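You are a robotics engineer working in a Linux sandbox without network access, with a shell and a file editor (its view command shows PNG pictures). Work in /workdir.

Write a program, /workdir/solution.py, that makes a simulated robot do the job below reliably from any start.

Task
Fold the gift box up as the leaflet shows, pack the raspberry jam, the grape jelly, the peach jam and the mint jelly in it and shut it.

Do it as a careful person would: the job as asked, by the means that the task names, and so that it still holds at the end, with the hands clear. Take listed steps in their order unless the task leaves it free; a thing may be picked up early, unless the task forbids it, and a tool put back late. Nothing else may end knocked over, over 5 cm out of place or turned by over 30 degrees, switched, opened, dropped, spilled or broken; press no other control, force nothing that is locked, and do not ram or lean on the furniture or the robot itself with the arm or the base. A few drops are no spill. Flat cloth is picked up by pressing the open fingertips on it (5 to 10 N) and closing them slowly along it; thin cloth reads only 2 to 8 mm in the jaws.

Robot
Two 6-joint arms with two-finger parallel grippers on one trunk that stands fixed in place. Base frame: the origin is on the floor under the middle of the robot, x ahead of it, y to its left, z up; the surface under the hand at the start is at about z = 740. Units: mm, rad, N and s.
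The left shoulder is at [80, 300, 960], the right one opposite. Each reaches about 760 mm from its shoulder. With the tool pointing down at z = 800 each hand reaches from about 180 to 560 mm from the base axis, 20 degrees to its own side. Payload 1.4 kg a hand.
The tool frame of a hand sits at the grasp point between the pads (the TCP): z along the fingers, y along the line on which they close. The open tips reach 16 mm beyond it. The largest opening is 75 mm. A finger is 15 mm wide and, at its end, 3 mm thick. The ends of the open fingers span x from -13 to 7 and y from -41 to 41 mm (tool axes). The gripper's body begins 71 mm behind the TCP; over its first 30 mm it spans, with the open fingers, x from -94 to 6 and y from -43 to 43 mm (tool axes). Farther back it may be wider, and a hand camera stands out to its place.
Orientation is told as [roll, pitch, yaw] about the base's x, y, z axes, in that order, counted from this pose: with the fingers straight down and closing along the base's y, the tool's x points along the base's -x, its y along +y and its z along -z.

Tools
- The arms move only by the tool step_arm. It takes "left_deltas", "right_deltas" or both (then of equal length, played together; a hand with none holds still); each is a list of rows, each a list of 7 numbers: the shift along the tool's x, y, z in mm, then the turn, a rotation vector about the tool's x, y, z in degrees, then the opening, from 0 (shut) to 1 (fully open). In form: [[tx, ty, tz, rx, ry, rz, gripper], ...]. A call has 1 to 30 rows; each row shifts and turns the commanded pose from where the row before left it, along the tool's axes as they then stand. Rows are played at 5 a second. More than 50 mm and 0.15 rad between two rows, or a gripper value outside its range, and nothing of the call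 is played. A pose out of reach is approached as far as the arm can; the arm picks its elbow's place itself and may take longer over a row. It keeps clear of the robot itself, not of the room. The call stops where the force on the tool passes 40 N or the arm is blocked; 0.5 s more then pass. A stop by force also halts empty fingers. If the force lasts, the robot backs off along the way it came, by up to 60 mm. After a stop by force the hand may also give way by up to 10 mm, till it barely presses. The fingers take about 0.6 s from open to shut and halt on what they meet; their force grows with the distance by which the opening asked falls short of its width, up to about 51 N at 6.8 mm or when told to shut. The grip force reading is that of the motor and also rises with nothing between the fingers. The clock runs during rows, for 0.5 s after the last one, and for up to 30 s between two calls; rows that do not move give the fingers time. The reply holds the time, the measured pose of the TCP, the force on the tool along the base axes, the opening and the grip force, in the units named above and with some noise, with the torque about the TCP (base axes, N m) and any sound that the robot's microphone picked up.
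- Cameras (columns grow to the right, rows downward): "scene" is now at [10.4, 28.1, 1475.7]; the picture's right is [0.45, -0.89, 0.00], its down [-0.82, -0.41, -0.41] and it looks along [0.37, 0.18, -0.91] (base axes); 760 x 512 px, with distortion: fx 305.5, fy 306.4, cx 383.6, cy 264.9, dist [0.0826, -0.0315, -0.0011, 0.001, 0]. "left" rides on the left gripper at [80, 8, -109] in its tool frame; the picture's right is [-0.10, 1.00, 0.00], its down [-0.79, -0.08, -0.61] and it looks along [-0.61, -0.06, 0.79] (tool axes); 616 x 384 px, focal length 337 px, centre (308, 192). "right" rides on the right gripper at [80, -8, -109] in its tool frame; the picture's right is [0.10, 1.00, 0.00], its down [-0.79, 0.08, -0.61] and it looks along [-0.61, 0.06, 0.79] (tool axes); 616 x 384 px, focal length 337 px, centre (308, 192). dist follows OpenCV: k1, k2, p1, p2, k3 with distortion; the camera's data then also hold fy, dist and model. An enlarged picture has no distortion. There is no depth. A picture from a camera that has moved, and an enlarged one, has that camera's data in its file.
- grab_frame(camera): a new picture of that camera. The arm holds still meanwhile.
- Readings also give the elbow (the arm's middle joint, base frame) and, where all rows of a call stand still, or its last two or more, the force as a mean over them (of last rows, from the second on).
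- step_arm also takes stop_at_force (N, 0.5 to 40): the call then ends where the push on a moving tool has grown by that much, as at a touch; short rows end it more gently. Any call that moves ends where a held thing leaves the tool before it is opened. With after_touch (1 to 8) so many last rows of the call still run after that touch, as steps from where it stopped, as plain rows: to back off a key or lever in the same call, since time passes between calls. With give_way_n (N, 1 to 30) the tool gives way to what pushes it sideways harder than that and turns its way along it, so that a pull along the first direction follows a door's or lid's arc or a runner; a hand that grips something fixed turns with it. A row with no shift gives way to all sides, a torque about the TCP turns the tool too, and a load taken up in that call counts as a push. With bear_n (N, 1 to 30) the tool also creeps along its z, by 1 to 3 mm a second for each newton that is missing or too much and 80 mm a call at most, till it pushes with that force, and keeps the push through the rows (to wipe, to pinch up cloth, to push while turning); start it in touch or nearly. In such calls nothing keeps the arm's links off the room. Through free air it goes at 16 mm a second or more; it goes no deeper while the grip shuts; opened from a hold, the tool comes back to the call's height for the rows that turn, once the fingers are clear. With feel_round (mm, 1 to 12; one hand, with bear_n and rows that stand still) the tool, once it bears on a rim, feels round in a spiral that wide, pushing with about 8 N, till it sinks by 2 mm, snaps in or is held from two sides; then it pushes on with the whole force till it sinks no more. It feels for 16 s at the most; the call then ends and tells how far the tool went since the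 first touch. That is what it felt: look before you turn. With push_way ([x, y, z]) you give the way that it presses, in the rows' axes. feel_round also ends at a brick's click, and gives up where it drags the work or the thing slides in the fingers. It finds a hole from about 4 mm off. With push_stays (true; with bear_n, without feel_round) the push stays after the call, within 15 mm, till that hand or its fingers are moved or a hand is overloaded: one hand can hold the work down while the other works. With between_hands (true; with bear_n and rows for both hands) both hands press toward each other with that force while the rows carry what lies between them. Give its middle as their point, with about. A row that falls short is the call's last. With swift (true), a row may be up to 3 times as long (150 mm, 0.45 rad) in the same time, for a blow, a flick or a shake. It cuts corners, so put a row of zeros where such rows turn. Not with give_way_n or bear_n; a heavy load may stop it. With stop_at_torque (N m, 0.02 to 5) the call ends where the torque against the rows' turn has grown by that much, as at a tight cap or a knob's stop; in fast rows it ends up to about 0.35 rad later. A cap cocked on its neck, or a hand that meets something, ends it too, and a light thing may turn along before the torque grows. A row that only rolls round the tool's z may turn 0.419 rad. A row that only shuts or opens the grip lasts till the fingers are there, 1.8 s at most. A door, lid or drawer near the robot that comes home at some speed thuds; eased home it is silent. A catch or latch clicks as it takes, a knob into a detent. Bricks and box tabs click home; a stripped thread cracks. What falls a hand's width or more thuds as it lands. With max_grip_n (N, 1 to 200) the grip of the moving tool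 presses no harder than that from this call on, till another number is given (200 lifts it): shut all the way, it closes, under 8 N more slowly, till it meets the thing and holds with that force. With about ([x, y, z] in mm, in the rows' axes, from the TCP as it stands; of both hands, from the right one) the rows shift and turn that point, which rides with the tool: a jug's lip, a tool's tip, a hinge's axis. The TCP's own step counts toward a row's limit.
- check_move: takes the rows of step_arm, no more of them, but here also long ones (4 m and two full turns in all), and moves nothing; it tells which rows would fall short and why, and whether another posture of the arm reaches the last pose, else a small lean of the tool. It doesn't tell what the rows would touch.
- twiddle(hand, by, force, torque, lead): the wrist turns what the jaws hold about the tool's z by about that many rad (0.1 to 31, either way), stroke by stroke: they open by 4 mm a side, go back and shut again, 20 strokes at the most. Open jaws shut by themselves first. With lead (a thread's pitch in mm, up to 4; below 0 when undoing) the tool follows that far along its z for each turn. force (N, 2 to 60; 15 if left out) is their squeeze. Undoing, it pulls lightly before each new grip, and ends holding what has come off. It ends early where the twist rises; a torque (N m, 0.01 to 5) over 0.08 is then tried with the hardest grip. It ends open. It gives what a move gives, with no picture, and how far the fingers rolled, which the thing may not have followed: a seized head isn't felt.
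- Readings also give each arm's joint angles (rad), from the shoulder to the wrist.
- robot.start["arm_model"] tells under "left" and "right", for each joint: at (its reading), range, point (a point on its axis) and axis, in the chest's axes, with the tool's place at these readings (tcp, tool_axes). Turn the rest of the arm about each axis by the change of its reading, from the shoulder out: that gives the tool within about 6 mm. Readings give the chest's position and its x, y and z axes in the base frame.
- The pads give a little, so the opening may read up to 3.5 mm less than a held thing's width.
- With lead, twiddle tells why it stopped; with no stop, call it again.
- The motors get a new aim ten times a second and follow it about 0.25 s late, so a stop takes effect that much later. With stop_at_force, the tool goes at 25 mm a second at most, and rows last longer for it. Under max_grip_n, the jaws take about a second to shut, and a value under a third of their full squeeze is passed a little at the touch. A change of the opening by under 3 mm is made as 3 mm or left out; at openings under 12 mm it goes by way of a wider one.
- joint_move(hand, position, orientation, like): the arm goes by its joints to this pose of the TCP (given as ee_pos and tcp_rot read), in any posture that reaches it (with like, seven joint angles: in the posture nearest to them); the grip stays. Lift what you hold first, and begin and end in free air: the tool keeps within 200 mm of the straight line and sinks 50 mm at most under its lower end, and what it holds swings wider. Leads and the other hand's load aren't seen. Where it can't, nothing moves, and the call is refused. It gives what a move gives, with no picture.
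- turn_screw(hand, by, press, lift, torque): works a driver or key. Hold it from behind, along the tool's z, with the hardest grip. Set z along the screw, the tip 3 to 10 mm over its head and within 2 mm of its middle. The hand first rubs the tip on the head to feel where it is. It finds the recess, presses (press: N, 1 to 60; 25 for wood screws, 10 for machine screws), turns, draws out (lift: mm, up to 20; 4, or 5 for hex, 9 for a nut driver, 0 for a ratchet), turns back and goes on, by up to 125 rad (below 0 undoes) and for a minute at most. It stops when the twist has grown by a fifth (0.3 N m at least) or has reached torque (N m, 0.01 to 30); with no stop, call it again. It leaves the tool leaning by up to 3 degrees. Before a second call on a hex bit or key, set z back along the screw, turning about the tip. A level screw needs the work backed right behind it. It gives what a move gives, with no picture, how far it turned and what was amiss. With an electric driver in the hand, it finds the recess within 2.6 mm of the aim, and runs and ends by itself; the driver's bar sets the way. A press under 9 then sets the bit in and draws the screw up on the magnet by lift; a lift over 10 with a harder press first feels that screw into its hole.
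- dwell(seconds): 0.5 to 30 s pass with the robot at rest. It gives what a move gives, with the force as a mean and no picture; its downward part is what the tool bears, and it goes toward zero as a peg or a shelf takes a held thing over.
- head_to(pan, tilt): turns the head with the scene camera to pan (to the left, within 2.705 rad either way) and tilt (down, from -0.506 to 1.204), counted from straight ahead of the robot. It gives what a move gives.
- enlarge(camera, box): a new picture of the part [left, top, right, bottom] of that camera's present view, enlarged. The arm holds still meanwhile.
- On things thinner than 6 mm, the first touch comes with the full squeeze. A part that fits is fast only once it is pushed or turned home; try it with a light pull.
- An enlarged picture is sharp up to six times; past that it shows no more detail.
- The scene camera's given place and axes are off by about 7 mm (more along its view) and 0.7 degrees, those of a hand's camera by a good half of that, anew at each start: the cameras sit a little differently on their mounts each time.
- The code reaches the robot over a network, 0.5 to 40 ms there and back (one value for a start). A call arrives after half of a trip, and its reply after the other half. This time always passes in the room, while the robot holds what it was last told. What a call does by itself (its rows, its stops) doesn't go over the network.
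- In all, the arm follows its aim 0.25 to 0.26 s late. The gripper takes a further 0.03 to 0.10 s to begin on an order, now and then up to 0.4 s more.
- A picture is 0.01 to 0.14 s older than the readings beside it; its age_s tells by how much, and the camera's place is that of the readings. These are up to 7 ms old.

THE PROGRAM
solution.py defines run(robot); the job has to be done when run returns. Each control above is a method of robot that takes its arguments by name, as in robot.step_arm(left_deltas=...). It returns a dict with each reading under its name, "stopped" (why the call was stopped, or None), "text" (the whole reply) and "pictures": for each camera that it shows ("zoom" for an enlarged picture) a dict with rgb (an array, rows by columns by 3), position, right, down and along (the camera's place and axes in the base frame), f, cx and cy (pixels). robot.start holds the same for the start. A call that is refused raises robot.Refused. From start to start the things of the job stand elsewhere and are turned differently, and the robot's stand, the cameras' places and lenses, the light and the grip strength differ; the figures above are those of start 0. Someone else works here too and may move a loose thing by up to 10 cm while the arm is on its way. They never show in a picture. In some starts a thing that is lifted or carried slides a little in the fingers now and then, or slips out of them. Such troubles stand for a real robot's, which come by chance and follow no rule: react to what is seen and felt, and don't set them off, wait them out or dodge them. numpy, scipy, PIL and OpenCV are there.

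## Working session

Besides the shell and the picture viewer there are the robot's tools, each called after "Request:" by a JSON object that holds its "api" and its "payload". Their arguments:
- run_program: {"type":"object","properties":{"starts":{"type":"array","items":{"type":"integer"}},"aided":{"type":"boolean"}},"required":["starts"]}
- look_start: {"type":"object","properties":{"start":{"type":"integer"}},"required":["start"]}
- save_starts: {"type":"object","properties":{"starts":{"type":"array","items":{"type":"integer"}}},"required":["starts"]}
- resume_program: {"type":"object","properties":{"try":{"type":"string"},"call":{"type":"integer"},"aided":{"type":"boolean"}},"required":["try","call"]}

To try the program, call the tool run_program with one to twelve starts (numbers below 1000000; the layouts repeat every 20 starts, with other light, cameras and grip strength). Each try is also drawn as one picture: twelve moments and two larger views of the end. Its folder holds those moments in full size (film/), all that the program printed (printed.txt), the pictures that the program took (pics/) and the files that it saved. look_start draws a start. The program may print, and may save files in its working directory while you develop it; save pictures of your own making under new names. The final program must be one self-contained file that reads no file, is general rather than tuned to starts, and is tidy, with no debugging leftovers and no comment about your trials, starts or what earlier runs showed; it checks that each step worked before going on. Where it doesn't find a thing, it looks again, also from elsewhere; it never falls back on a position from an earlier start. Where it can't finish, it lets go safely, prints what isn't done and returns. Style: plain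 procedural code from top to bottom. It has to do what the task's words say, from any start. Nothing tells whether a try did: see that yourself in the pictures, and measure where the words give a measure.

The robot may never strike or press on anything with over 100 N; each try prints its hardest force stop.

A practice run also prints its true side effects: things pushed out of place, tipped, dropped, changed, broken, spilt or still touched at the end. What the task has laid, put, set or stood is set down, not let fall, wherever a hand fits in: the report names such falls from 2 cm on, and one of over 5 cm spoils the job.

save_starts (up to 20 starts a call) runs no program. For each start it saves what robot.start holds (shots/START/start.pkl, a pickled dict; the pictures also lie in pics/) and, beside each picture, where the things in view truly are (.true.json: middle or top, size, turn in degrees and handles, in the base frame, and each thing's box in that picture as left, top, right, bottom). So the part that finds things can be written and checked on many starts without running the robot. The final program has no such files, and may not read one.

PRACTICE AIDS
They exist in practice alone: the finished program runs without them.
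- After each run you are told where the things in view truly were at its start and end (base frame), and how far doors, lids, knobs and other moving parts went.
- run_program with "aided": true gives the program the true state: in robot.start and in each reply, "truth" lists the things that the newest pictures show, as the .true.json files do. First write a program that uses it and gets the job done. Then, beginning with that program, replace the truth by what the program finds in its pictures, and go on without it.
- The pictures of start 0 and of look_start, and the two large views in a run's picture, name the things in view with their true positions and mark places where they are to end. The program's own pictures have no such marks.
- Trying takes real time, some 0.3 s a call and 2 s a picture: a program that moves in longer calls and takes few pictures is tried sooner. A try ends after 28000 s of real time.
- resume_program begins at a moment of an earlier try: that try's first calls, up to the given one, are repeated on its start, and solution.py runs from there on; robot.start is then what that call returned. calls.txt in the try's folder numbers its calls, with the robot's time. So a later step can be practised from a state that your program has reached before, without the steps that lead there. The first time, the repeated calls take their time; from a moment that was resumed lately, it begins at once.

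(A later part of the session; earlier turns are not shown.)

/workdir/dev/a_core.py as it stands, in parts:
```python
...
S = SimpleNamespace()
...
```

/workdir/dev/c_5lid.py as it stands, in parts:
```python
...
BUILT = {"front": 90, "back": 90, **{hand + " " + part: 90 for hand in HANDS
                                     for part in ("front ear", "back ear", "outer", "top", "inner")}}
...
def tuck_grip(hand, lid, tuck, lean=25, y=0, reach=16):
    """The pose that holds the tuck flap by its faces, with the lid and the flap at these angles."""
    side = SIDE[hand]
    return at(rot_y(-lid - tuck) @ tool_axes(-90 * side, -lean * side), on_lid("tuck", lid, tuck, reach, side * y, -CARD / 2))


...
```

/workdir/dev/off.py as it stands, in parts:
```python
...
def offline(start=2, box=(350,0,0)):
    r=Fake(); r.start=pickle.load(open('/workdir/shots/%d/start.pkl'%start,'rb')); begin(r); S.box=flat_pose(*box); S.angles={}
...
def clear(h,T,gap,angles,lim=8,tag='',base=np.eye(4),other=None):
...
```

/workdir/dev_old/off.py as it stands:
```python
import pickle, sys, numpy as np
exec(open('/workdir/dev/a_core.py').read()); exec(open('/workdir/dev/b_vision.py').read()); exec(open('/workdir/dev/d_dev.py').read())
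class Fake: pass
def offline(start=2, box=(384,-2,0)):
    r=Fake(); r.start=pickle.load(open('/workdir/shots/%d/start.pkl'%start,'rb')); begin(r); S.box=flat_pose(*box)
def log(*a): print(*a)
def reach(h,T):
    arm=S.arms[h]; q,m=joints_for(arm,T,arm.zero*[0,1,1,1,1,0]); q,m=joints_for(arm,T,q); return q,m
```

```bash
cd /workdir; cat dev/c_3fold.py
```

```text
# ---------------------------------------------------------------- folding

def other(hand):
    return HANDS[hand == "left"]


def both(stations, pace=25.0, spin=7.0, **options):
    """Move both hands at once through stations(hand)."""
    return play({hand: line(hand, stations(hand), pace, spin) for hand in HANDS}, **options)


def raised(frame, height):
    return pose(place=[0, 0, height]) @ frame


def pad_end(finger, gap, x=0.0):
    """The end of the pad of the finger on the tool's +y (1) or -y (-1) side."""
    return np.array([x, finger * gap / 2, TIP_Z])


def round_crease(name, angle, reach, off, y):
    """A point so far from the front or back wall's crease and so far off its outer face, with the wall at that angle."""
    way = np.sign(PANELS[name].point[0])
    return carry(panel_frames({name: angle})[name], [way * (41.5 + reach), y, -off])


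def follow(hand, stations, most=14.0, pace=12.0):
    """Push through stations, asking at each for as much more as the hand trails. Tells whether it got to the last."""
    for station in stations:
        station.bias = trail(hand)
        stopped = go(hand, station, pace=pace)
        st(hand, " f", station.point)
        if stopped or np.linalg.norm(felt(hand)) > most:
            return False
    return True


def press_down(hand, frame, force, gap=FULL_GAP, point=TIP):
    """From above, set the fingertips on the card and press it to the table."""
    go(hand, to(raised(frame, 7), gap), to(raised(frame, -2), pace=4))
    go(hand, to(frame, push=[0, 0, -force], point=point))


def lift_off(hand, height=90):
    here = tool_now(hand, True)
    go(hand, here, to(raised(here, 15), pace=10), raised(here, height))


def drag_blank(goal):
    grips = {hand: at(tool_axes(-25 * SIDE[hand]), (20, 150 * SIDE[hand], CARD)) for hand in HANDS}
    fly({hand: raised(grips[hand], 50) for hand in HANDS}, 30)
    both(lambda hand: [raised(grips[hand], 7), to(raised(grips[hand], -2), pace=4), to(grips[hand], push=[0, 0, -7])])
    for hand in HANDS: st(hand, "drag")
    ends = {hand: goal @ inverse(S.box) @ grips[hand] for hand in HANDS}
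    both(lambda hand: [to(ends[hand], push=[0, 0, -7])], pace=12)
    both(lambda hand: [to(ends[hand], bias=trail(hand))])
    S.box = goal
    for hand in HANDS: st(hand, "dragged")
    here = {hand: tool_now(hand, True) for hand in HANDS}
    both(lambda hand: [here[hand], to(raised(here[hand], 15), pace=8), raised(here[hand], 60)])


def astride(hand, tilt, gap, x=-35.5, z=CARD, push=None, share=1.0, asked=None):
    """A station with one fingertip on the floor just behind the front crease and the other toward the wall's edge."""
    side = SIDE[hand]
    frame = at(rot_y(tilt) @ tool_axes(-90 * side, -10 * side), (x, 108 * side, z), pad_end(side, gap, 6))
    return to(frame, gap if asked is None else asked, push, pad_end(side * share, gap, 6))


def prise_front_wall(force):
    """Both hands pinch the front wall from its edge to the floor and tilt, which lifts the edge."""
    down = [0, 0, -force]
    both(lambda hand: [astride(hand, -2, FULL_GAP, z=40), astride(hand, -2, FULL_GAP, z=8)], max_grip_n=200)
    both(lambda hand: [astride(hand, -2, FULL_GAP, z=0)], pace=4)
    both(lambda hand: [astride(hand, -2, FULL_GAP, push=down, share=0.4)])
    both(lambda hand: [astride(hand, -2, 70, push=down, share=0.4, asked=0)], max_grip_n=12)
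    held = {hand: gap_now(hand) for hand in HANDS}
    for hand in HANDS: st(hand, "grip", pad_end(SIDE[hand], held[hand], 6))
    for tilt, squeeze in ((8, 3.2), (16, 3.2), (28, 6.3), (38, 6.3)):
        for hand in HANDS: S.arms[hand].gap = held[hand] - squeeze
        both(lambda hand: [astride(hand, tilt, held[hand] - squeeze + 3, -35.5 - 0.7 * (squeeze - 3), push=[2, 0, -force],
                                   asked=held[hand] - squeeze)], 12, 4, max_grip_n=200)
        for hand in HANDS: st(hand, "tilt %d" % tilt, pad_end(SIDE[hand], gap_now(hand), 6))


def let_front_wall_go(hand):
    return [astride(hand, 38, 65, -38, push=[0, 0, -8], asked=FULL_GAP), astride(hand, 38, FULL_GAP, -36, 8)]


def hold_lid_flat(hand):
    frame = at(tool_axes(-20 * SIDE[hand], 0, 15), (90, 70 * SIDE[hand], CARD))
    fly({hand: raised(frame, 90)}, FULL_GAP)
    press_down(hand, frame, 22)


def fold_front_wall():
    fly({hand: astride(hand, -2, FULL_GAP, z=50).frame for hand in HANDS}, FULL_GAP)
    prise_front_wall(22)
    both(lambda hand: let_front_wall_go(hand) + [astride(hand, 20, FULL_GAP, z=40)])
    prise_front_wall(18)
    hand = "right"
    go(hand, *let_front_wall_go(hand), astride(hand, 0, FULL_GAP, -38, 8), astride(hand, 0, FULL_GAP, -38, push=[0, 0, -8]))
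    for gap in (55, 42, 30):
        go(hand, astride(hand, 0, gap, -38, push=[0, 0, -12]))
    st(hand, "30")
    go("left", *let_front_wall_go("left"), astride("left", 20, FULL_GAP, -30, 100))
    hold_lid_flat("left"); st("left", "hold")
    axes, point = tool_axes(90, 10), pad_end(1, 30)
    def station(angle, reach=52):
        return to(at(axes, round_crease("front", angle, reach, 0, -90), point), point=point)
    go(hand, to(at(axes, (-72, -100, 8), point)), to(at(axes, (-72, -90, 48), point)))
    follow(hand, [station(a) for a in (75, 90, 105, 118, 130, 138, 138)])
    S.robot.dwell(seconds=4)
    go(hand, *[station(a) for a in (125, 105, 85, 65)], to(at(axes, (-75, -90, 95), point)), pace=14)
    lift_off("left")


def grip_front_wall(hand, y, lean=0):
    """Take the standing front wall by its faces."""
    angle = S.angles["front"]
    axes = rot_y(angle - 90) @ tool_axes(-90 * SIDE[hand], -lean * SIDE[hand])
    grip = at(axes, round_crease("front", angle, 30, -CARD / 2, y), (0, 0, 0))
    fly({hand: grip @ pose(place=[0, 0, -75])}, 30)
    go(hand, to(grip, pace=15), to(gap=0), max_grip_n=200)
    return grip


def tipped(grip, hand, tilt=8):
    """The grip with the box tipped about that hand's end, which lifts the other end."""
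    edge = np.array([0, 150 * SIDE[hand], 0])
    return S.box @ pose(place=edge) @ pose(rot_x(-tilt * SIDE[hand])) @ pose(place=-edge) @ inverse(S.box) @ grip


def leave_front_wall(hand, grip):
    go(hand, to(grip, pace=8), to(gap=30), grip @ pose(place=[0, 0, -70]))


def hold_floor(hand, y, x=5, force=18):
    frame = at(tool_axes(0, 0, 28), (x, y, CARD))
    fly({hand: at(tool_axes(0, 0, 28), (x - 10, y, 90))}, FULL_GAP)
    press_down(hand, frame, force)


def fold_back_wall():
    hand, holder = "right", "left"
    axes = tool_axes(0, 52, 15)
    def station(angle, lean, y):
        return to(at(tool_axes(0, lean, 15), round_crease("back", angle, 165, 2, y)))
    fly({hand: at(axes, (210, -135, 60))}, 0)
    grip = grip_front_wall(holder, 50); st(holder, "grip")
    go(holder, to(tipped(grip, holder), pace=6))
    go(hand, at(axes, (210, -130, 5)), to(at(axes, (210, -82, 4)), pace=10)); st(hand, "under")
    leave_front_wall(holder, grip)
    hold_floor(holder, -10); st(holder, "hold")
    follow(hand, [station(*s) for s in ((12, 68, -82), (22, 80, -80), (35, 82, -74), (50, 82, -72), (62, 80, -72), (70, 77, -72))], pace=15); snap("up")
    go(hand, station(50, 82, -72), station(30, 82, -72))
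    lift_off(holder); sync("rest"); save_state("s2")
    frame = at(tool_axes(), (10, 234, CARD))
    fly({holder: raised(frame, 90)}, 40)
    press_down(holder, frame, 22, 40); st(holder, "hold")
    follow(hand, [station(*s) for s in ((45, 82, -72), (60, 80, -70), (74, 75, -70), (90, 62, -60), (105, 52, -50), (120, 50, -45),
                                        (132, 50, -45), (142, 50, -45), (142, 50, -45))], pace=15); snap("over")
    S.robot.dwell(seconds=4)
    go(hand, *[station(*s) for s in ((125, 50, -45), (105, 52, -50), (85, 60, -60), (64, 60, -80), (64, 60, -200))], pace=18)
    lift_off(holder)


EAR_PATHS = {
    "front": [(-25, 40, 10, 6), (0, 40, 10, 6), (30, 40, 10, 6), (60, 40, 10, 5), (90, 42, 10, 2), (115, 45, 10, 3), (135, 45, 10, 5),
              (150, 45, 10, 5), (150, 45, 10, 5)],
    "back": [(-25, 52, 5, 6), (0, 52, 5, 6), (30, 50, 10, 6), (60, 48, 25, 4), (90, 45, 35, 2), (115, 42, 35, 2), (135, 40, 35, 2),
             (150, 40, 35, 2), (150, 40, 35, 2)]}


def ear_station(hand, wall, angle, lean_y, lean_x, off, reach=22):
    side, name = SIDE[hand], hand + " " + wall + " ear"
    way = np.sign(PANELS[wall].point[0])
    frame = panel_frames({**S.angles, name: angle})[name]
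    return to(at(tool_axes(0, -side * lean_y, lean_x), carry(frame, [way * (41.5 + reach), side * 148, -off])), 0)


def backed(frame, distance):
    return frame @ pose(place=[0, 0, -distance])


def fold_ear(hand, wall):
    path = EAR_PATHS[wall]
    first = ear_station(hand, wall, *path[0]).frame
    fly({hand: backed(first, 100)}, 0)
    go(hand, first)
    follow(hand, [ear_station(hand, wall, *step) for step in path[1:]])
    snap("ear over")
    S.robot.dwell(seconds=3)
    go(hand, *[ear_station(hand, wall, *step) for step in path[-3:2:-1]], pace=15)
    go(hand, backed(ear_station(hand, wall, *path[3]).frame, 130))


def slide_box(hand, goal):
    grip = grip_front_wall(hand, 30 * SIDE[hand])
    grip = goal @ inverse(S.box) @ grip
    go(hand, to(grip, pace=15))
    S.box = goal
    leave_front_wall(hand, grip)


# The inner fingertip's way over a side wall: x, y, z, lean toward the middle, lean toward the lid, gap.
ROLL_PATH = [(0, 236, 30, 52, 10, 0), (0, 220, 67, 60, 10, 0), (0, 192, 96, 62, 15, 0), (0, 155, 115, 58, 20, 0), (0, 122, 119, 50, 30, 66),
             (10, 92, 111, 38, 35, 68), (12, 74, 92, 28, 35, 68), (12, 68, 70, 18, 35, 64), (12, 70, 55, 15, 35, 59),
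             (12, 75, 41, 12, 35, 53), (12, 84, 27, 8, 35, 43), (12, 93, 18, 3, 35, 33)]


def roll_station(hand, x, y, z, lean_y, lean_x, gap):
    side = SIDE[hand]
    point = pad_end(-side, gap)
    return to(at(tool_axes(0, -side * lean_y, lean_x), (x, side * y, z), point), gap, point=point)


def roll_side(hand):
    side, holder = SIDE[hand], other(hand)
    axes = tool_axes(0, -side * 52, 10)
    fly({hand: at(axes, (0, side * 285, 60))}, 0)
    grip = grip_front_wall(holder, -side * 40, 15); st(holder, "grip")
    go(holder, to(tipped(grip, holder, 4), pace=6))
    go(hand, at(axes, (0, side * 280, 5)), to(at(axes, (0, side * 240, 4)), pace=10)); snap("under", (60, 90), (0, side * 180)); st(hand, "under")
    go(holder, to(grip, pace=6))
    grip = S.box @ panel_frames({"front": 90 - S.angles["front"]})["front"] @ inverse(S.box) @ grip
    go(holder, to(grip, pace=6), to(grip, push=[0, 0, -6], point=(0, 0, 0))); st(holder, "hold")
    for k, step in enumerate(ROLL_PATH):
        follow(hand, [roll_station(hand, *step)])
        if k in (7, 11): snap("roll", (60, 70), (0, side * 120))
    S.grip = grip; save_state("s6")
    for gap in (26, 20, 14, 8):
        go(hand, roll_station(hand, 12, 124 - max(gap, 10), 17, 0, 35, gap), max_grip_n=200); st(hand, "pinch", pad_end(-side, gap)); log(S.reply[hand + "_grip_force"])
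    go(hand, to(gap=30), backed(S.arms[hand].aim, 90)); st(hand, "off")
    leave_front_wall(holder, grip); S.angles["front"] = 90


def lock_back_wall():
    hand, holder = "right", "left"
    def station(angle, y):
        return to(at(tool_axes(0, 60, 15), round_crease("back", angle, 165, 2, y)))
    grip = grip_front_wall(holder, 30, 20)
    go(holder, to(grip, push=[0, 0, -6], point=(0, 0, 0)))
    fly({hand: station(52, -200).frame}, 0)
    go(hand, station(52, -80)); snap("behind", (50, 50), (40, 0))
    follow(hand, [station(a, -60) for a in (70, 78, 84, 90, 96)])
    go(hand, station(78, -60), station(70, -80), station(70, -200)); st(hand, "back")
    leave_front_wall(holder, grip)
```

```bash
cd /workdir; cat dev/c_5lid.py dev/d_dev.py dev/x.py dev/off.py
```

```text
# ---------------------------------------------------------------- the lid

BUILT = {"front": 90, "back": 90, **{hand + " " + part: 90 for hand in HANDS
                                     for part in ("front ear", "back ear", "outer", "top", "inner")}}


def on_lid(name, lid, tuck, reach, y=0, off=0):
    """A point of the lid or the tuck flap, so far from its crease and so far off its outer face."""
    return carry(panel_frames({"back": 90, "lid": lid, "tuck": tuck})[name], [PANELS[name].point[0] + reach, y, -off])


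def tuck_grip(hand, lid, tuck, lean=25, y=0, reach=16):
    """The pose that holds the tuck flap by its faces, with the lid and the flap at these angles."""
    side = SIDE[hand]
    return at(rot_y(-lid - tuck) @ tool_axes(-90 * side, -lean * side), on_lid("tuck", lid, tuck, reach, side * y, -CARD / 2))


def hold_tuck(hand):
    grip = tuck_grip(hand, 0, 0)
    here = S.arms[hand].aim
    go(hand, raised(here, max(0, TABLE + 240 - here[2, 3])), pace=40)
    fly({hand: backed(grip, 70)}, 50)
    go(hand, to(grip, pace=15), to(gap=0), max_grip_n=200)
    go(hand, to(grip, push=[0, 0, -8])); st(hand, "tuck held")


def wing_station(hand, angle, toward=0, out=38):
    side, name = SIDE[hand], hand + " wing"
    frame = panel_frames({"back": 90, name: angle})[name]
    axes = rot_z(side * toward) @ tool_axes(-90 * side, -65 * side)
    return to(at(axes, carry(frame, [106.2 + 43, side * (112 + out), -3])), 0)


WING_PATH = [(-25, 0), (5, 0), (35, 0), (65, 0), (95, 5), (125, 10), (148, 14), (163, 14), (163, 14)]


def fold_wing(hand):
    first = wing_station(hand, *WING_PATH[0]).frame
    fly({hand: backed(first, 70)}, 0)
    go(hand, first)
    follow(hand, [wing_station(hand, *step) for step in WING_PATH[1:]])
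    S.robot.dwell(seconds=3)
    go(hand, *[wing_station(hand, *step) for step in WING_PATH[-3:2:-1]], pace=15)
    go(hand, backed(wing_station(hand, *WING_PATH[3]).frame, 90))


def fold_tuck(hand):
    side = SIDE[hand]
    for tuck in (20, 40, 56):
        go(hand, to(tuck_grip(hand, 3, tuck), push=[0, 0, -6], bias=None), pace=12); st(hand, "rot")
    S.robot.dwell(seconds=2)
    go(hand, tuck_grip(hand, 2, 35), to(gap=FULL_GAP)); snap("bent", (60, 130), (20, 0)); save_state("s13")
    axes, palm = rot_y(-28) @ tool_axes(-90 * side), np.array([-44, 0, -71.0])
    def station(tuck, slide):
        point = palm + [0, -side * slide, 0]
        return to(at(axes, on_lid("tuck", 4, tuck, 59, 0), point), point=point)
    go(hand, backed(station(30, 0).frame, 45), backed(station(30, 0).frame, 8))
    follow(hand, [station(tuck, 0) for tuck in (35, 50, 65, 80, 95, 108, 114)], most=25); snap("palm", (60, 130), (20, 0))
    S.robot.dwell(seconds=3)
    go(hand, station(90, 0), station(62, 0), pace=15)
    go(hand, backed(station(62, 0).frame, 40), raised(backed(station(62, 0).frame, 40), 60))


def shut_station(hand, lid, tuck, reach, tilt, slack=0):
    """The front fingertip on the tuck flap and the other behind the lid."""
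    side = SIDE[hand]
    axes = rot_y(-tilt) @ tool_axes(-90 * side)
    tip, across = on_lid("tuck", lid, tuck, reach), rot_y(-tilt)[:, 0]
    normal = rot_y(-lid)[:, 0]
    gap = min((on_lid("lid", lid, tuck, 0) - tip) @ normal / (across @ normal) + slack, FULL_GAP)
    return to(at(axes, tip, pad_end(-side, gap)), gap, point=pad_end(-side, gap))


def shut_lid(hand):
    side = SIDE[hand]
    first = shut_station(hand, 3, 60, 40, 0, 20)
    fly({hand: raised(first.frame, 40)}, first.gap)
    go(hand, first)
    follow(hand, [shut_station(hand, *step) for step in ((5, 80, 40, 0, 12), (6, 100, 40, 0, 5), (8, 117, 40, 0), (20, 117, 38, 4),
                                                         (32, 117, 36, 10), (42, 117, 33, 18), (50, 117, 31, 25), (57, 117, 30, 30))], most=30)
    snap("in", (60, 130), (0, 0)); save_state("s15")
    def station(lid, tilt):
        point = pad_end(side, FULL_GAP)
        return to(at(rot_y(-tilt) @ tool_axes(-90 * side), on_lid("lid", lid, 90, 55), point), FULL_GAP, point=point)
    follow(hand, [station(*step) for step in ((59, 25), (68, 20), (78, 15), (86, 15), (91, 15), (93, 15))], most=25)
    snap("down", (60, 130), (0, 0)); save_state("s16")
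    S.robot.dwell(seconds=2)
    lift_off(hand)


import pickle, time, os
np.set_printoptions(precision=1, suppress=True, linewidth=200)
def log(*a):
    s = "%6.1f " % S.reply["t"] + " ".join(("%.1f" % x if isinstance(x, float) else str(x)) for x in a)
    with open("log.txt", "a") as f: f.write(s + "\n")
class Counted:
    def __init__(s, robot, n=0): s._r = robot; s.n = n; s.start = robot.start; s.Refused = robot.Refused
    def __getattr__(s, k):
        f = getattr(s._r, k)
        def g(*a, **kw):
            s.n += 1; return f(*a, **kw)
        return g
def save_state(name):
    d = {k: v for k, v in vars(S).items() if k not in ("robot",)}; d["calls"] = S.robot.n
    pickle.dump(d, open(name + ".pkl", "wb"))
    log("SAVED", name, "call", S.robot.n)
def load_state(robot, path):
    vars(S).update(pickle.load(open("/workdir/runs/" + path + ".pkl", "rb"))); S.robot = Counted(robot, S.calls)
def reuse(robot, path):
    """take an earlier calibration of the same start"""
    begin(Counted(robot)); old = pickle.load(open("/workdir/runs/" + path + ".pkl", "rb"))
    for k in ("box", "scene_error", "wide"): setattr(S, k, old[k])
    for h in HANDS:
        for k in ("fit", "eye"): setattr(S.arms[h], k, getattr(old["arms"][h], k))
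        take_stock(h)
    S.robot.head_to(pan=0.0, tilt=1.12); S.angles = {}
def short(n):
    n = n.replace("gift box ", "").replace("wall top", "top").replace(" wall", "").replace("lid wing", "wing").replace(" flap", "")
    return n
def abbr(n): return "".join(w[0].upper() for w in n.split()) if " " in n else n
def truth_angles(): return {short(x["name"]): x["now"] for x in S.reply.get("truth", []) if "now" in x}
def tr(tag=""):
    b = [x for x in S.reply.get("truth", []) if x["name"] == "gift box"]
    log(tag, "TRUTH", (b[0]["centre"], b[0]["yaw"], b[0]["tilt"]) if b else "", ang())
SEEN = {}
def ang(*names):
    return " ".join("%s=%.0f" % (abbr(k), v) for k, v in sorted(truth_angles().items()) if k in names or not names and abs(v - SEEN.get(k, 0)) > 1.4 and SEEN.update({k: v}) is None)
def heard():
    s = [l for l in S.heard.replace("t: ", "\nt: ").split("\n") if not l.startswith(("t:", "left_", "right_", "chest", "head", "left joints", "right joints", "stops so"))]
    S.heard = ""
    return " | ".join(x[:150] for x in s if x.strip())
def v3(v): return ','.join('%d' % round(x) for x in v)
def st(h, tag="", point=TIP):
    B = inverse(S.box); now = where(h, point); aim = carry(B @ S.arms[h].aim, point)
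    log(tag, h[0], v3(now), "e", v3(aim - now), "F", v3(felt(h)), "g%.0f" % gap_now(h), ang(), (S.reply["stopped"] or "")[:80], heard())
def snap(tag="", r=(170, 260), c=(40, 0)):
    scene_picture(carry(S.box, [[c[0] + x, c[1] + y, 30] for x in (-r[0], r[0]) for y in (-r[1], r[1])])); tr(tag)
def cs(a): return np.cos(np.radians(a)), np.sin(np.radians(a))
def sync(tag=""):
    """box pose and angles from the truth"""
    snap(tag); t = {x["name"]: x for x in S.reply["truth"]}; S.angles.update(truth_angles())
    if "gift box" not in t: return log("no box in truth")
    b = t["gift box"]
    yaws = [b["yaw"] + 90 if b["yaw"] < 0 else b["yaw"] - 90]
    for n in ("gift box front wall", "gift box back wall"):
        if n in t: yaws.append(np.degrees(np.arctan(-t[n]["axis"][0] / t[n]["axis"][1])))
    S.box = flat_pose(b["centre"][0], b["centre"][1], np.mean(yaws))
def run(robot):
    load_state(robot, "036_start2/s10"); S.angles.update(BUILT)
    hand = "left"
    def rs(gap, z, **k): 
        s = roll_station(hand, 8, 120 - max(gap, 10) / 2, z, 0, 40, max(gap, 10)); s.gap = gap; vars(s).update(k); return s
    fly({hand: raised(backed(rs(30, 22).frame, 70), 20)}, 30); snap("", (60, 70), (0, 120))
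    go(hand, backed(rs(30, 22).frame, 70), rs(30, 22)); go(hand, rs(6, 22), max_grip_n=200); st(hand, "pinch"); log(S.reply["left_grip_force"])
    for f in (15, 30):
        go(hand, rs(6, 22, push=[0, 0, -f])); st(hand, "push")
    go(hand, rs(30, 22), backed(rs(30, 22).frame, 90)); st(hand, "off")
    park(*HANDS); sync("seated"); save_state("s11")
    for hand, place, y in (("left", (502, 373), 75), ("left", (597, 288), 26), ("right", (500, -422), -75), ("right", (593, -352), -24)):
        pick_jar(hand, place, PACK_LEAN); pack_jar(hand, y)
        if abs(y) < 50: park(hand); sync("packed"); log([(x["name"][:5], v3(carry(inverse(S.box), x["centre"]))) for x in S.reply["truth"] if x["name"][-3:] in ("jam", "lly")])
    snap("", (60, 130), (0, 0)); save_state("s12")
import pickle, sys, glob, numpy as np
for f in ['/workdir/dev/a_core.py','/workdir/dev/b_vision.py']+sorted(glob.glob('/workdir/dev/c_*.py'))+['/workdir/dev/d_dev.py']: exec(open(f).read())
from PIL import Image, ImageDraw
class Fake: Refused=Exception
def offline(start=2, box=(350,0,0)):
    r=Fake(); r.start=pickle.load(open('/workdir/shots/%d/start.pkl'%start,'rb')); begin(r); S.box=flat_pose(*box); S.angles={}
def log(*a): print(*a)
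def reach(h,T):
    arm=S.arms[h]; q,m=joints_for(arm,T,arm.zero*[0,1,1,1,1,0]); q,m=joints_for(arm,T,q); return q,m
def _box(x0,x1,y0,y1,z0,z1,d=5):
    g=np.stack(np.meshgrid(*[np.linspace(a,b,max(2,int(abs(b-a)/d)+1)) for a,b in((x0,x1),(y0,y1),(z0,z1))],indexing='ij'),-1)
    m=np.zeros(g.shape[:3],bool); m[[0,-1]]=m[:,[0,-1]]=m[:,:,[0,-1]]=True; return g[m]
def _finger():
    P=[]
    for z in np.arange(16,-63,-2.0):
        x0=np.interp(-z,[-16,5,32,52,62],[-6,-21,-47,-90,-90]); t=np.interp(-z,[-16,10,52,62],[2.8,6,21,21])
        for x in np.linspace(x0,6,max(3,int((6-x0)/3))): P+= [(x,0,z),(x,t,z)]
    return np.array(P)
FING=_finger()
def hand_parts(h,gap):
    cyl=np.array([(-44+29*np.cos(a),29*np.sin(a),z) for a in np.arange(0,6.28,.2) for z in np.arange(-83,-141,-6)])
    return {'f+':FING+[0,gap/2,0],'f-':FING*[1,-1,1]-[0,gap/2,0],'body':np.vstack([_box(-94,6,-43,43,-83,-62),cyl,_box(-80,-8,-36,36,-205,-140,8)]),
            'cam':np.vstack([_box(66,94,8*SIDE[h]-14,8*SIDE[h]+14,-134,-106),_box(-15,70,-5+4*SIDE[h],5+4*SIDE[h],-132,-120)])}
def panel_dist(name,frame,pts):
    p=carry(inverse(frame),pts); o=PANELS[name].outline; a=o; b=np.roll(o,-1,0); d=b-a
    w=p[:,None,:2]-a; t=np.clip((w*d).sum(2)/(d*d).sum(1),0,1); e=np.linalg.norm(w-t[...,None]*d,axis=2).min(1)
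    cross=((a[:,1]>p[:,1:2])!=(b[:,1]>p[:,1:2]))&(p[:,:1]<a[:,0]+(p[:,1:2]-a[:,1])*d[:,0]/np.where(d[:,1]==0,1e-9,d[:,1]))
    e=np.where(cross.sum(1)%2==1,-e,e); z=np.abs(p[:,2]-1.5)-1.5
    return np.where((e<0)&(z<0),np.maximum(e,z),np.hypot(np.maximum(e,0),np.maximum(z,0)))
def _cyl(p,a,t0,t1,r):
    u=unit(np.cross(a,[.3,.5,.8])); v=np.cross(a,u)
    return np.array([p+a*t+rr*(u*np.cos(f)+v*np.sin(f)) for t in np.linspace(t0,t1,max(3,int((t1-t0)/10))) for f in np.arange(0,6.28,.3) for rr in ((r,r/2,0) if t in (t0,t1) else (r,))])
def arm_parts(h,T):
    q,m=reach(h,T); tool,p,a=chain(S.arms[h],q); I=inverse(tool)
    d=np.linalg.norm(p[2]-p[3])
    return {'wrist':carry(I,np.vstack([_cyl(p[4],a[4],-68,34,32),_cyl(p[3],a[3],-35,35,36)])),'fore':carry(I,_cyl(p[3],(p[2]-p[3])/d,0,d,35))}
def all_parts(h,T,gap):
    P=hand_parts(h,gap); P['body']=P['body'][P['body'][:,2]>-141]; return {**P,**arm_parts(h,T)}
def clear(h,T,gap,angles,lim=8,tag='',base=np.eye(4),other=None):
    F=panel_frames(angles); B=inverse(S.box)@T; out=[]
    for k,P in all_parts(h,T,gap).items():
        p=carry(B,P)
        if p[:,2].min()<lim: out.append('%s/table %.0f'%(k,p[:,2].min()))
        for n in PANELS:
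            d=panel_dist(n,base@F[n],p)
            if d.min()<lim: out.append('%s/%s %.0f%s'%(k,abbr(n),d.min(),'' if k[:2] not in ('f+','f-') else '@z%.0f'%P[d.argmin(),2]))
    if other is not None:
        o=np.vstack([carry(other[1],P) for P in all_parts(*other).values()]); m=np.vstack([carry(T,P) for P in all_parts(h,T,gap).values()])
        out.append('hands %.0f'%(cKDTree(o).query(m)[0].min()))
    q,m=reach(h,T); arm=S.arms[h]; mar=np.minimum(q-arm.limits[:,0],arm.limits[:,1]-q); w=chain(arm,q)[1][3]
    print(tag,h[0],('MISS %.0f '%m if m>1 else '')+'j%d %.2f'%(mar.argmin(),mar.min()),'q2 %.2f'%q[2],'w',w.round(0),'|',', '.join(out))
def draw(items,angles,out='/tmp/a.png',sc=1.5):
    """items: [(hand,T,gap)]; three views"""
    F=panel_frames(angles); W=Image.new('RGB',(1500,900),'white'); D=ImageDraw.Draw(W)
    views=[lambda p:(450-p[...,1]*sc,330-p[...,2]*sc),lambda p:(1180+p[...,0]*sc,330-p[...,2]*sc),lambda p:(450-p[...,1]*sc,700-p[...,0]*sc)]
    for v in views:
        for i,(h,T,g) in enumerate(items):
            for P in hand_parts(h,g).values():
                u,w=v(carry(inverse(S.box)@T,P)); D.point(list(zip(u,w)),fill=['blue','red','green','purple'][i%4])
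        for n,p in PANELS.items():
            u,w=v(carry(F[n],np.c_[p.outline,np.full(len(p.outline),1.5)])); D.polygon(list(zip(u,w)),outline='brown')
    W.save(out)
def pushed(h,T,gap,A,name,lo=0,hi=181):
    """angle to which the hand drives this crease (scan from above)"""
    B=inverse(S.box)@T; P=carry(B,np.vstack([v for k,v in hand_parts(h,gap).items() if k in ('f+','f-')]))
    names=[n for n in PANELS if n==name or PANELS[n].parent==name and 'ear' not in n or name=='back' and n=='tuck' or name.endswith('outer') and n==name.replace('outer','inner')]
    for a in np.arange(hi,lo,-2):
        F=panel_frames({**A,name:a})
        if min(panel_dist(n,F[n],P).min() for n in names)<0.3: return a+1
    return lo
```

```bash
cd /workdir; cat > /tmp/t.py <<'E'
exec(open('/workdir/dev/off.py').read())
offline(2,(400,-9,0)); print(S.arms['left'].limits.round(2).tolist())
for lean in (60,70):
  for L,T in ((0,0),(0,45),(0,90),(0,120),(0,140),(0,155),(-10,155)):
    G=tuck_grip('left',L,T,lean,80,24)
    clear('left',G,3,{**BUILT,'lid':L,'tuck':T},6,'lean%d L%d T%d'%(lean,L,T))
E
python3 /tmp/t.py
```

```text
[[-2.58, 3.02], [-1.54, 2.06], [0.03, 3.05], [-1.54, 1.54], [0.03, 3.11], [-2.06, 2.06]]
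lean60 L0 T0 l j4 0.53 q2 1.75 w [ 414.  214. 1112.] | f+/tuck -0@z16, f-/tuck 0@z16
lean60 L0 T45 l j2 0.55 q2 2.51 w [ 274.  227. 1034.] | f+/tuck -0@z16, f-/tuck 0@z16
lean60 L0 T90 l MISS 171 j3 0.02 q2 2.89 w [183. 250. 904.] | f+/tuck -0@z16, f-/tuck 0@z16
lean60 L0 T120 l MISS 413 j3 0.02 q2 0.96 w [404. 240. 606.] | f+/tuck -0@z16, f-/front 4@z-60, f-/tuck 0@z16, f-/LO 5@z-62, f-/LT 4@z-62, f-/LI 6@z-58, body/front -1, body/LFE -1, body/LO -1, body/LT 0, body/LI 0, wrist/table 1, fore/table 4
lean60 L0 T140 l MISS 510 j3 0.02 q2 0.05 w [556. 255. 770.] | f+/front -1@z-56, f+/tuck 0@z10, f+/LFE -1@z-62, f+/LO -1@z-62, f+/LT -1@z-60, f+/LI -1@z-62, f-/front -1@z-58, f-/tuck -0@z16, f-/LFE -1@z-62, f-/LO -1@z-54, f-/LT -1@z-48, f-/LI -1@z-62, body/table -9, body/floor -1, body/front -1, body/LFE -1, body/LBE 0, body/LO -1, body/LT -1, body/LI -1, wrist/table -76, fore/table -153
lean60 L0 T155 l MISS 510 j1 0.02 q2 0.05 w [556. 256. 770.] | f+/front 2@z-62, f+/tuck -0@z0, f+/LFE -1@z-62, f+/LO -1@z-56, f+/LT -1@z-56, f+/LI -1@z-62, f-/floor 6@z-62, f-/lid 3@z16, f-/tuck 0@z16, f-/LFE -0@z-62, f-/LBE -1@z-52, f-/LW 0@z-52, f-/LO -1@z-52, f-/LT -1@z-44, f-/LI -1@z-62, body/table -25, body/floor -1, body/front -1, body/back 5, body/LFE -1, body/LBE -1, body/LW 3, body/LO -1, body/LT -0, body/LI -1, wrist/table -97, fore/table -169
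lean60 L-10 T155 l MISS 514 j3 0.02 q2 0.05 w [555. 248. 770.] | f+/front -1@z-54, f+/tuck -0@z14, f+/LFE 0@z-62, f+/LO -1@z-62, f+/LT -1@z-54, f+/LI -1@z-62, f-/lid 3@z16, f-/tuck 0@z16, f-/LFE 0@z-62, f-/LBE -1@z-52, f-/LW 0@z-52, f-/LO -1@z-52, f-/LT -1@z-48, f-/LI -1@z-62, body/table -16, body/floor -1, body/front -1, body/LFE -0, body/LBE -1, body/LW 3, body/LO -1, body/LT -1, body/LI -1, wrist/table -87, fore/table -151
lean70 L0 T0 l j4 0.36 q2 1.85 w [ 409.  234. 1084.] | f+/tuck -0@z16, f-/tuck 0@z16
lean70 L0 T45 l j4 0.51 q2 2.49 w [ 289.  243. 1013.] | f+/tuck -0@z16, f-/tuck 0@z16
lean70 L0 T90 l MISS 123 j3 0.02 q2 2.74 w [222. 254. 894.] | f+/tuck -0@z16, f-/tuck 0@z16
lean70 L0 T120 l MISS 361 j3 0.02 q2 1.54 w [360. 251. 663.] | f+/tuck -0@z16, f-/front 4@z-52, f-/tuck 0@z16, f-/LO 4@z-56, f-/LT 4@z-54, body/LO 2
lean70 L0 T140 l MISS 283 j2 0.01 q2 0.04 w [553. 221. 775.] | f+/front -1@z-50, f+/tuck -0@z0, f+/LFE -1@z-56, f+/LO -1@z-56, f+/LT -1@z-48, f+/LI -1@z-48, f-/front -1@z-56, f-/tuck -0@z10, f-/LFE -1@z-56, f-/LO -1@z-56, f-/LT -1@z-48, f-/LI -1@z-48, body/table 6, body/front 1, body/LFE -0, body/LW 2, body/LO -1, body/LI 3, wrist/table -1
lean70 L0 T155 l MISS 510 j1 0.02 q2 0.05 w [555. 245. 770.] | f+/front 4@z-60, f+/tuck -0@z14, f+/LFE -1@z-56, f+/LO -1@z-56, f+/LT -1@z-46, f+/LI -1@z-48, f-/lid 2@z-16, f-/tuck 0@z16, f-/LFE -1@z-56, f-/LBE -1@z-56, f-/LW -1@z-54, f-/LO -1@z-44, f-/LT -1@z-42, f-/LI -1@z-48, body/table -8, body/floor -1, body/front 1, body/LFE -0, body/LBE -0, body/LW -1, body/LO -1, body/LI 3, wrist/table -74, fore/table -152
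lean70 L-10 T155 l MISS 514 j3 0.02 q2 0.05 w [554. 238. 770.] | f+/front 0@z-58, f+/tuck -0@z-6, f+/LFE -1@z-56, f+/LO -1@z-56, f+/LT -1@z-46, f+/LI -1@z-48, f-/lid 2@z-16, f-/tuck -0@z14, f-/LFE -1@z-56, f-/LBE -1@z-48, f-/LW -1@z-54, f-/LO -1@z-56, f-/LT -1@z-40, f-/LI -1@z-48, body/table -1, body/floor 3, body/front 1, body/LFE -0, body/LBE -0, body/LW -1, body/LO -1, body/LT 5, body/LI 3, wrist/table -65, fore/table -135
```

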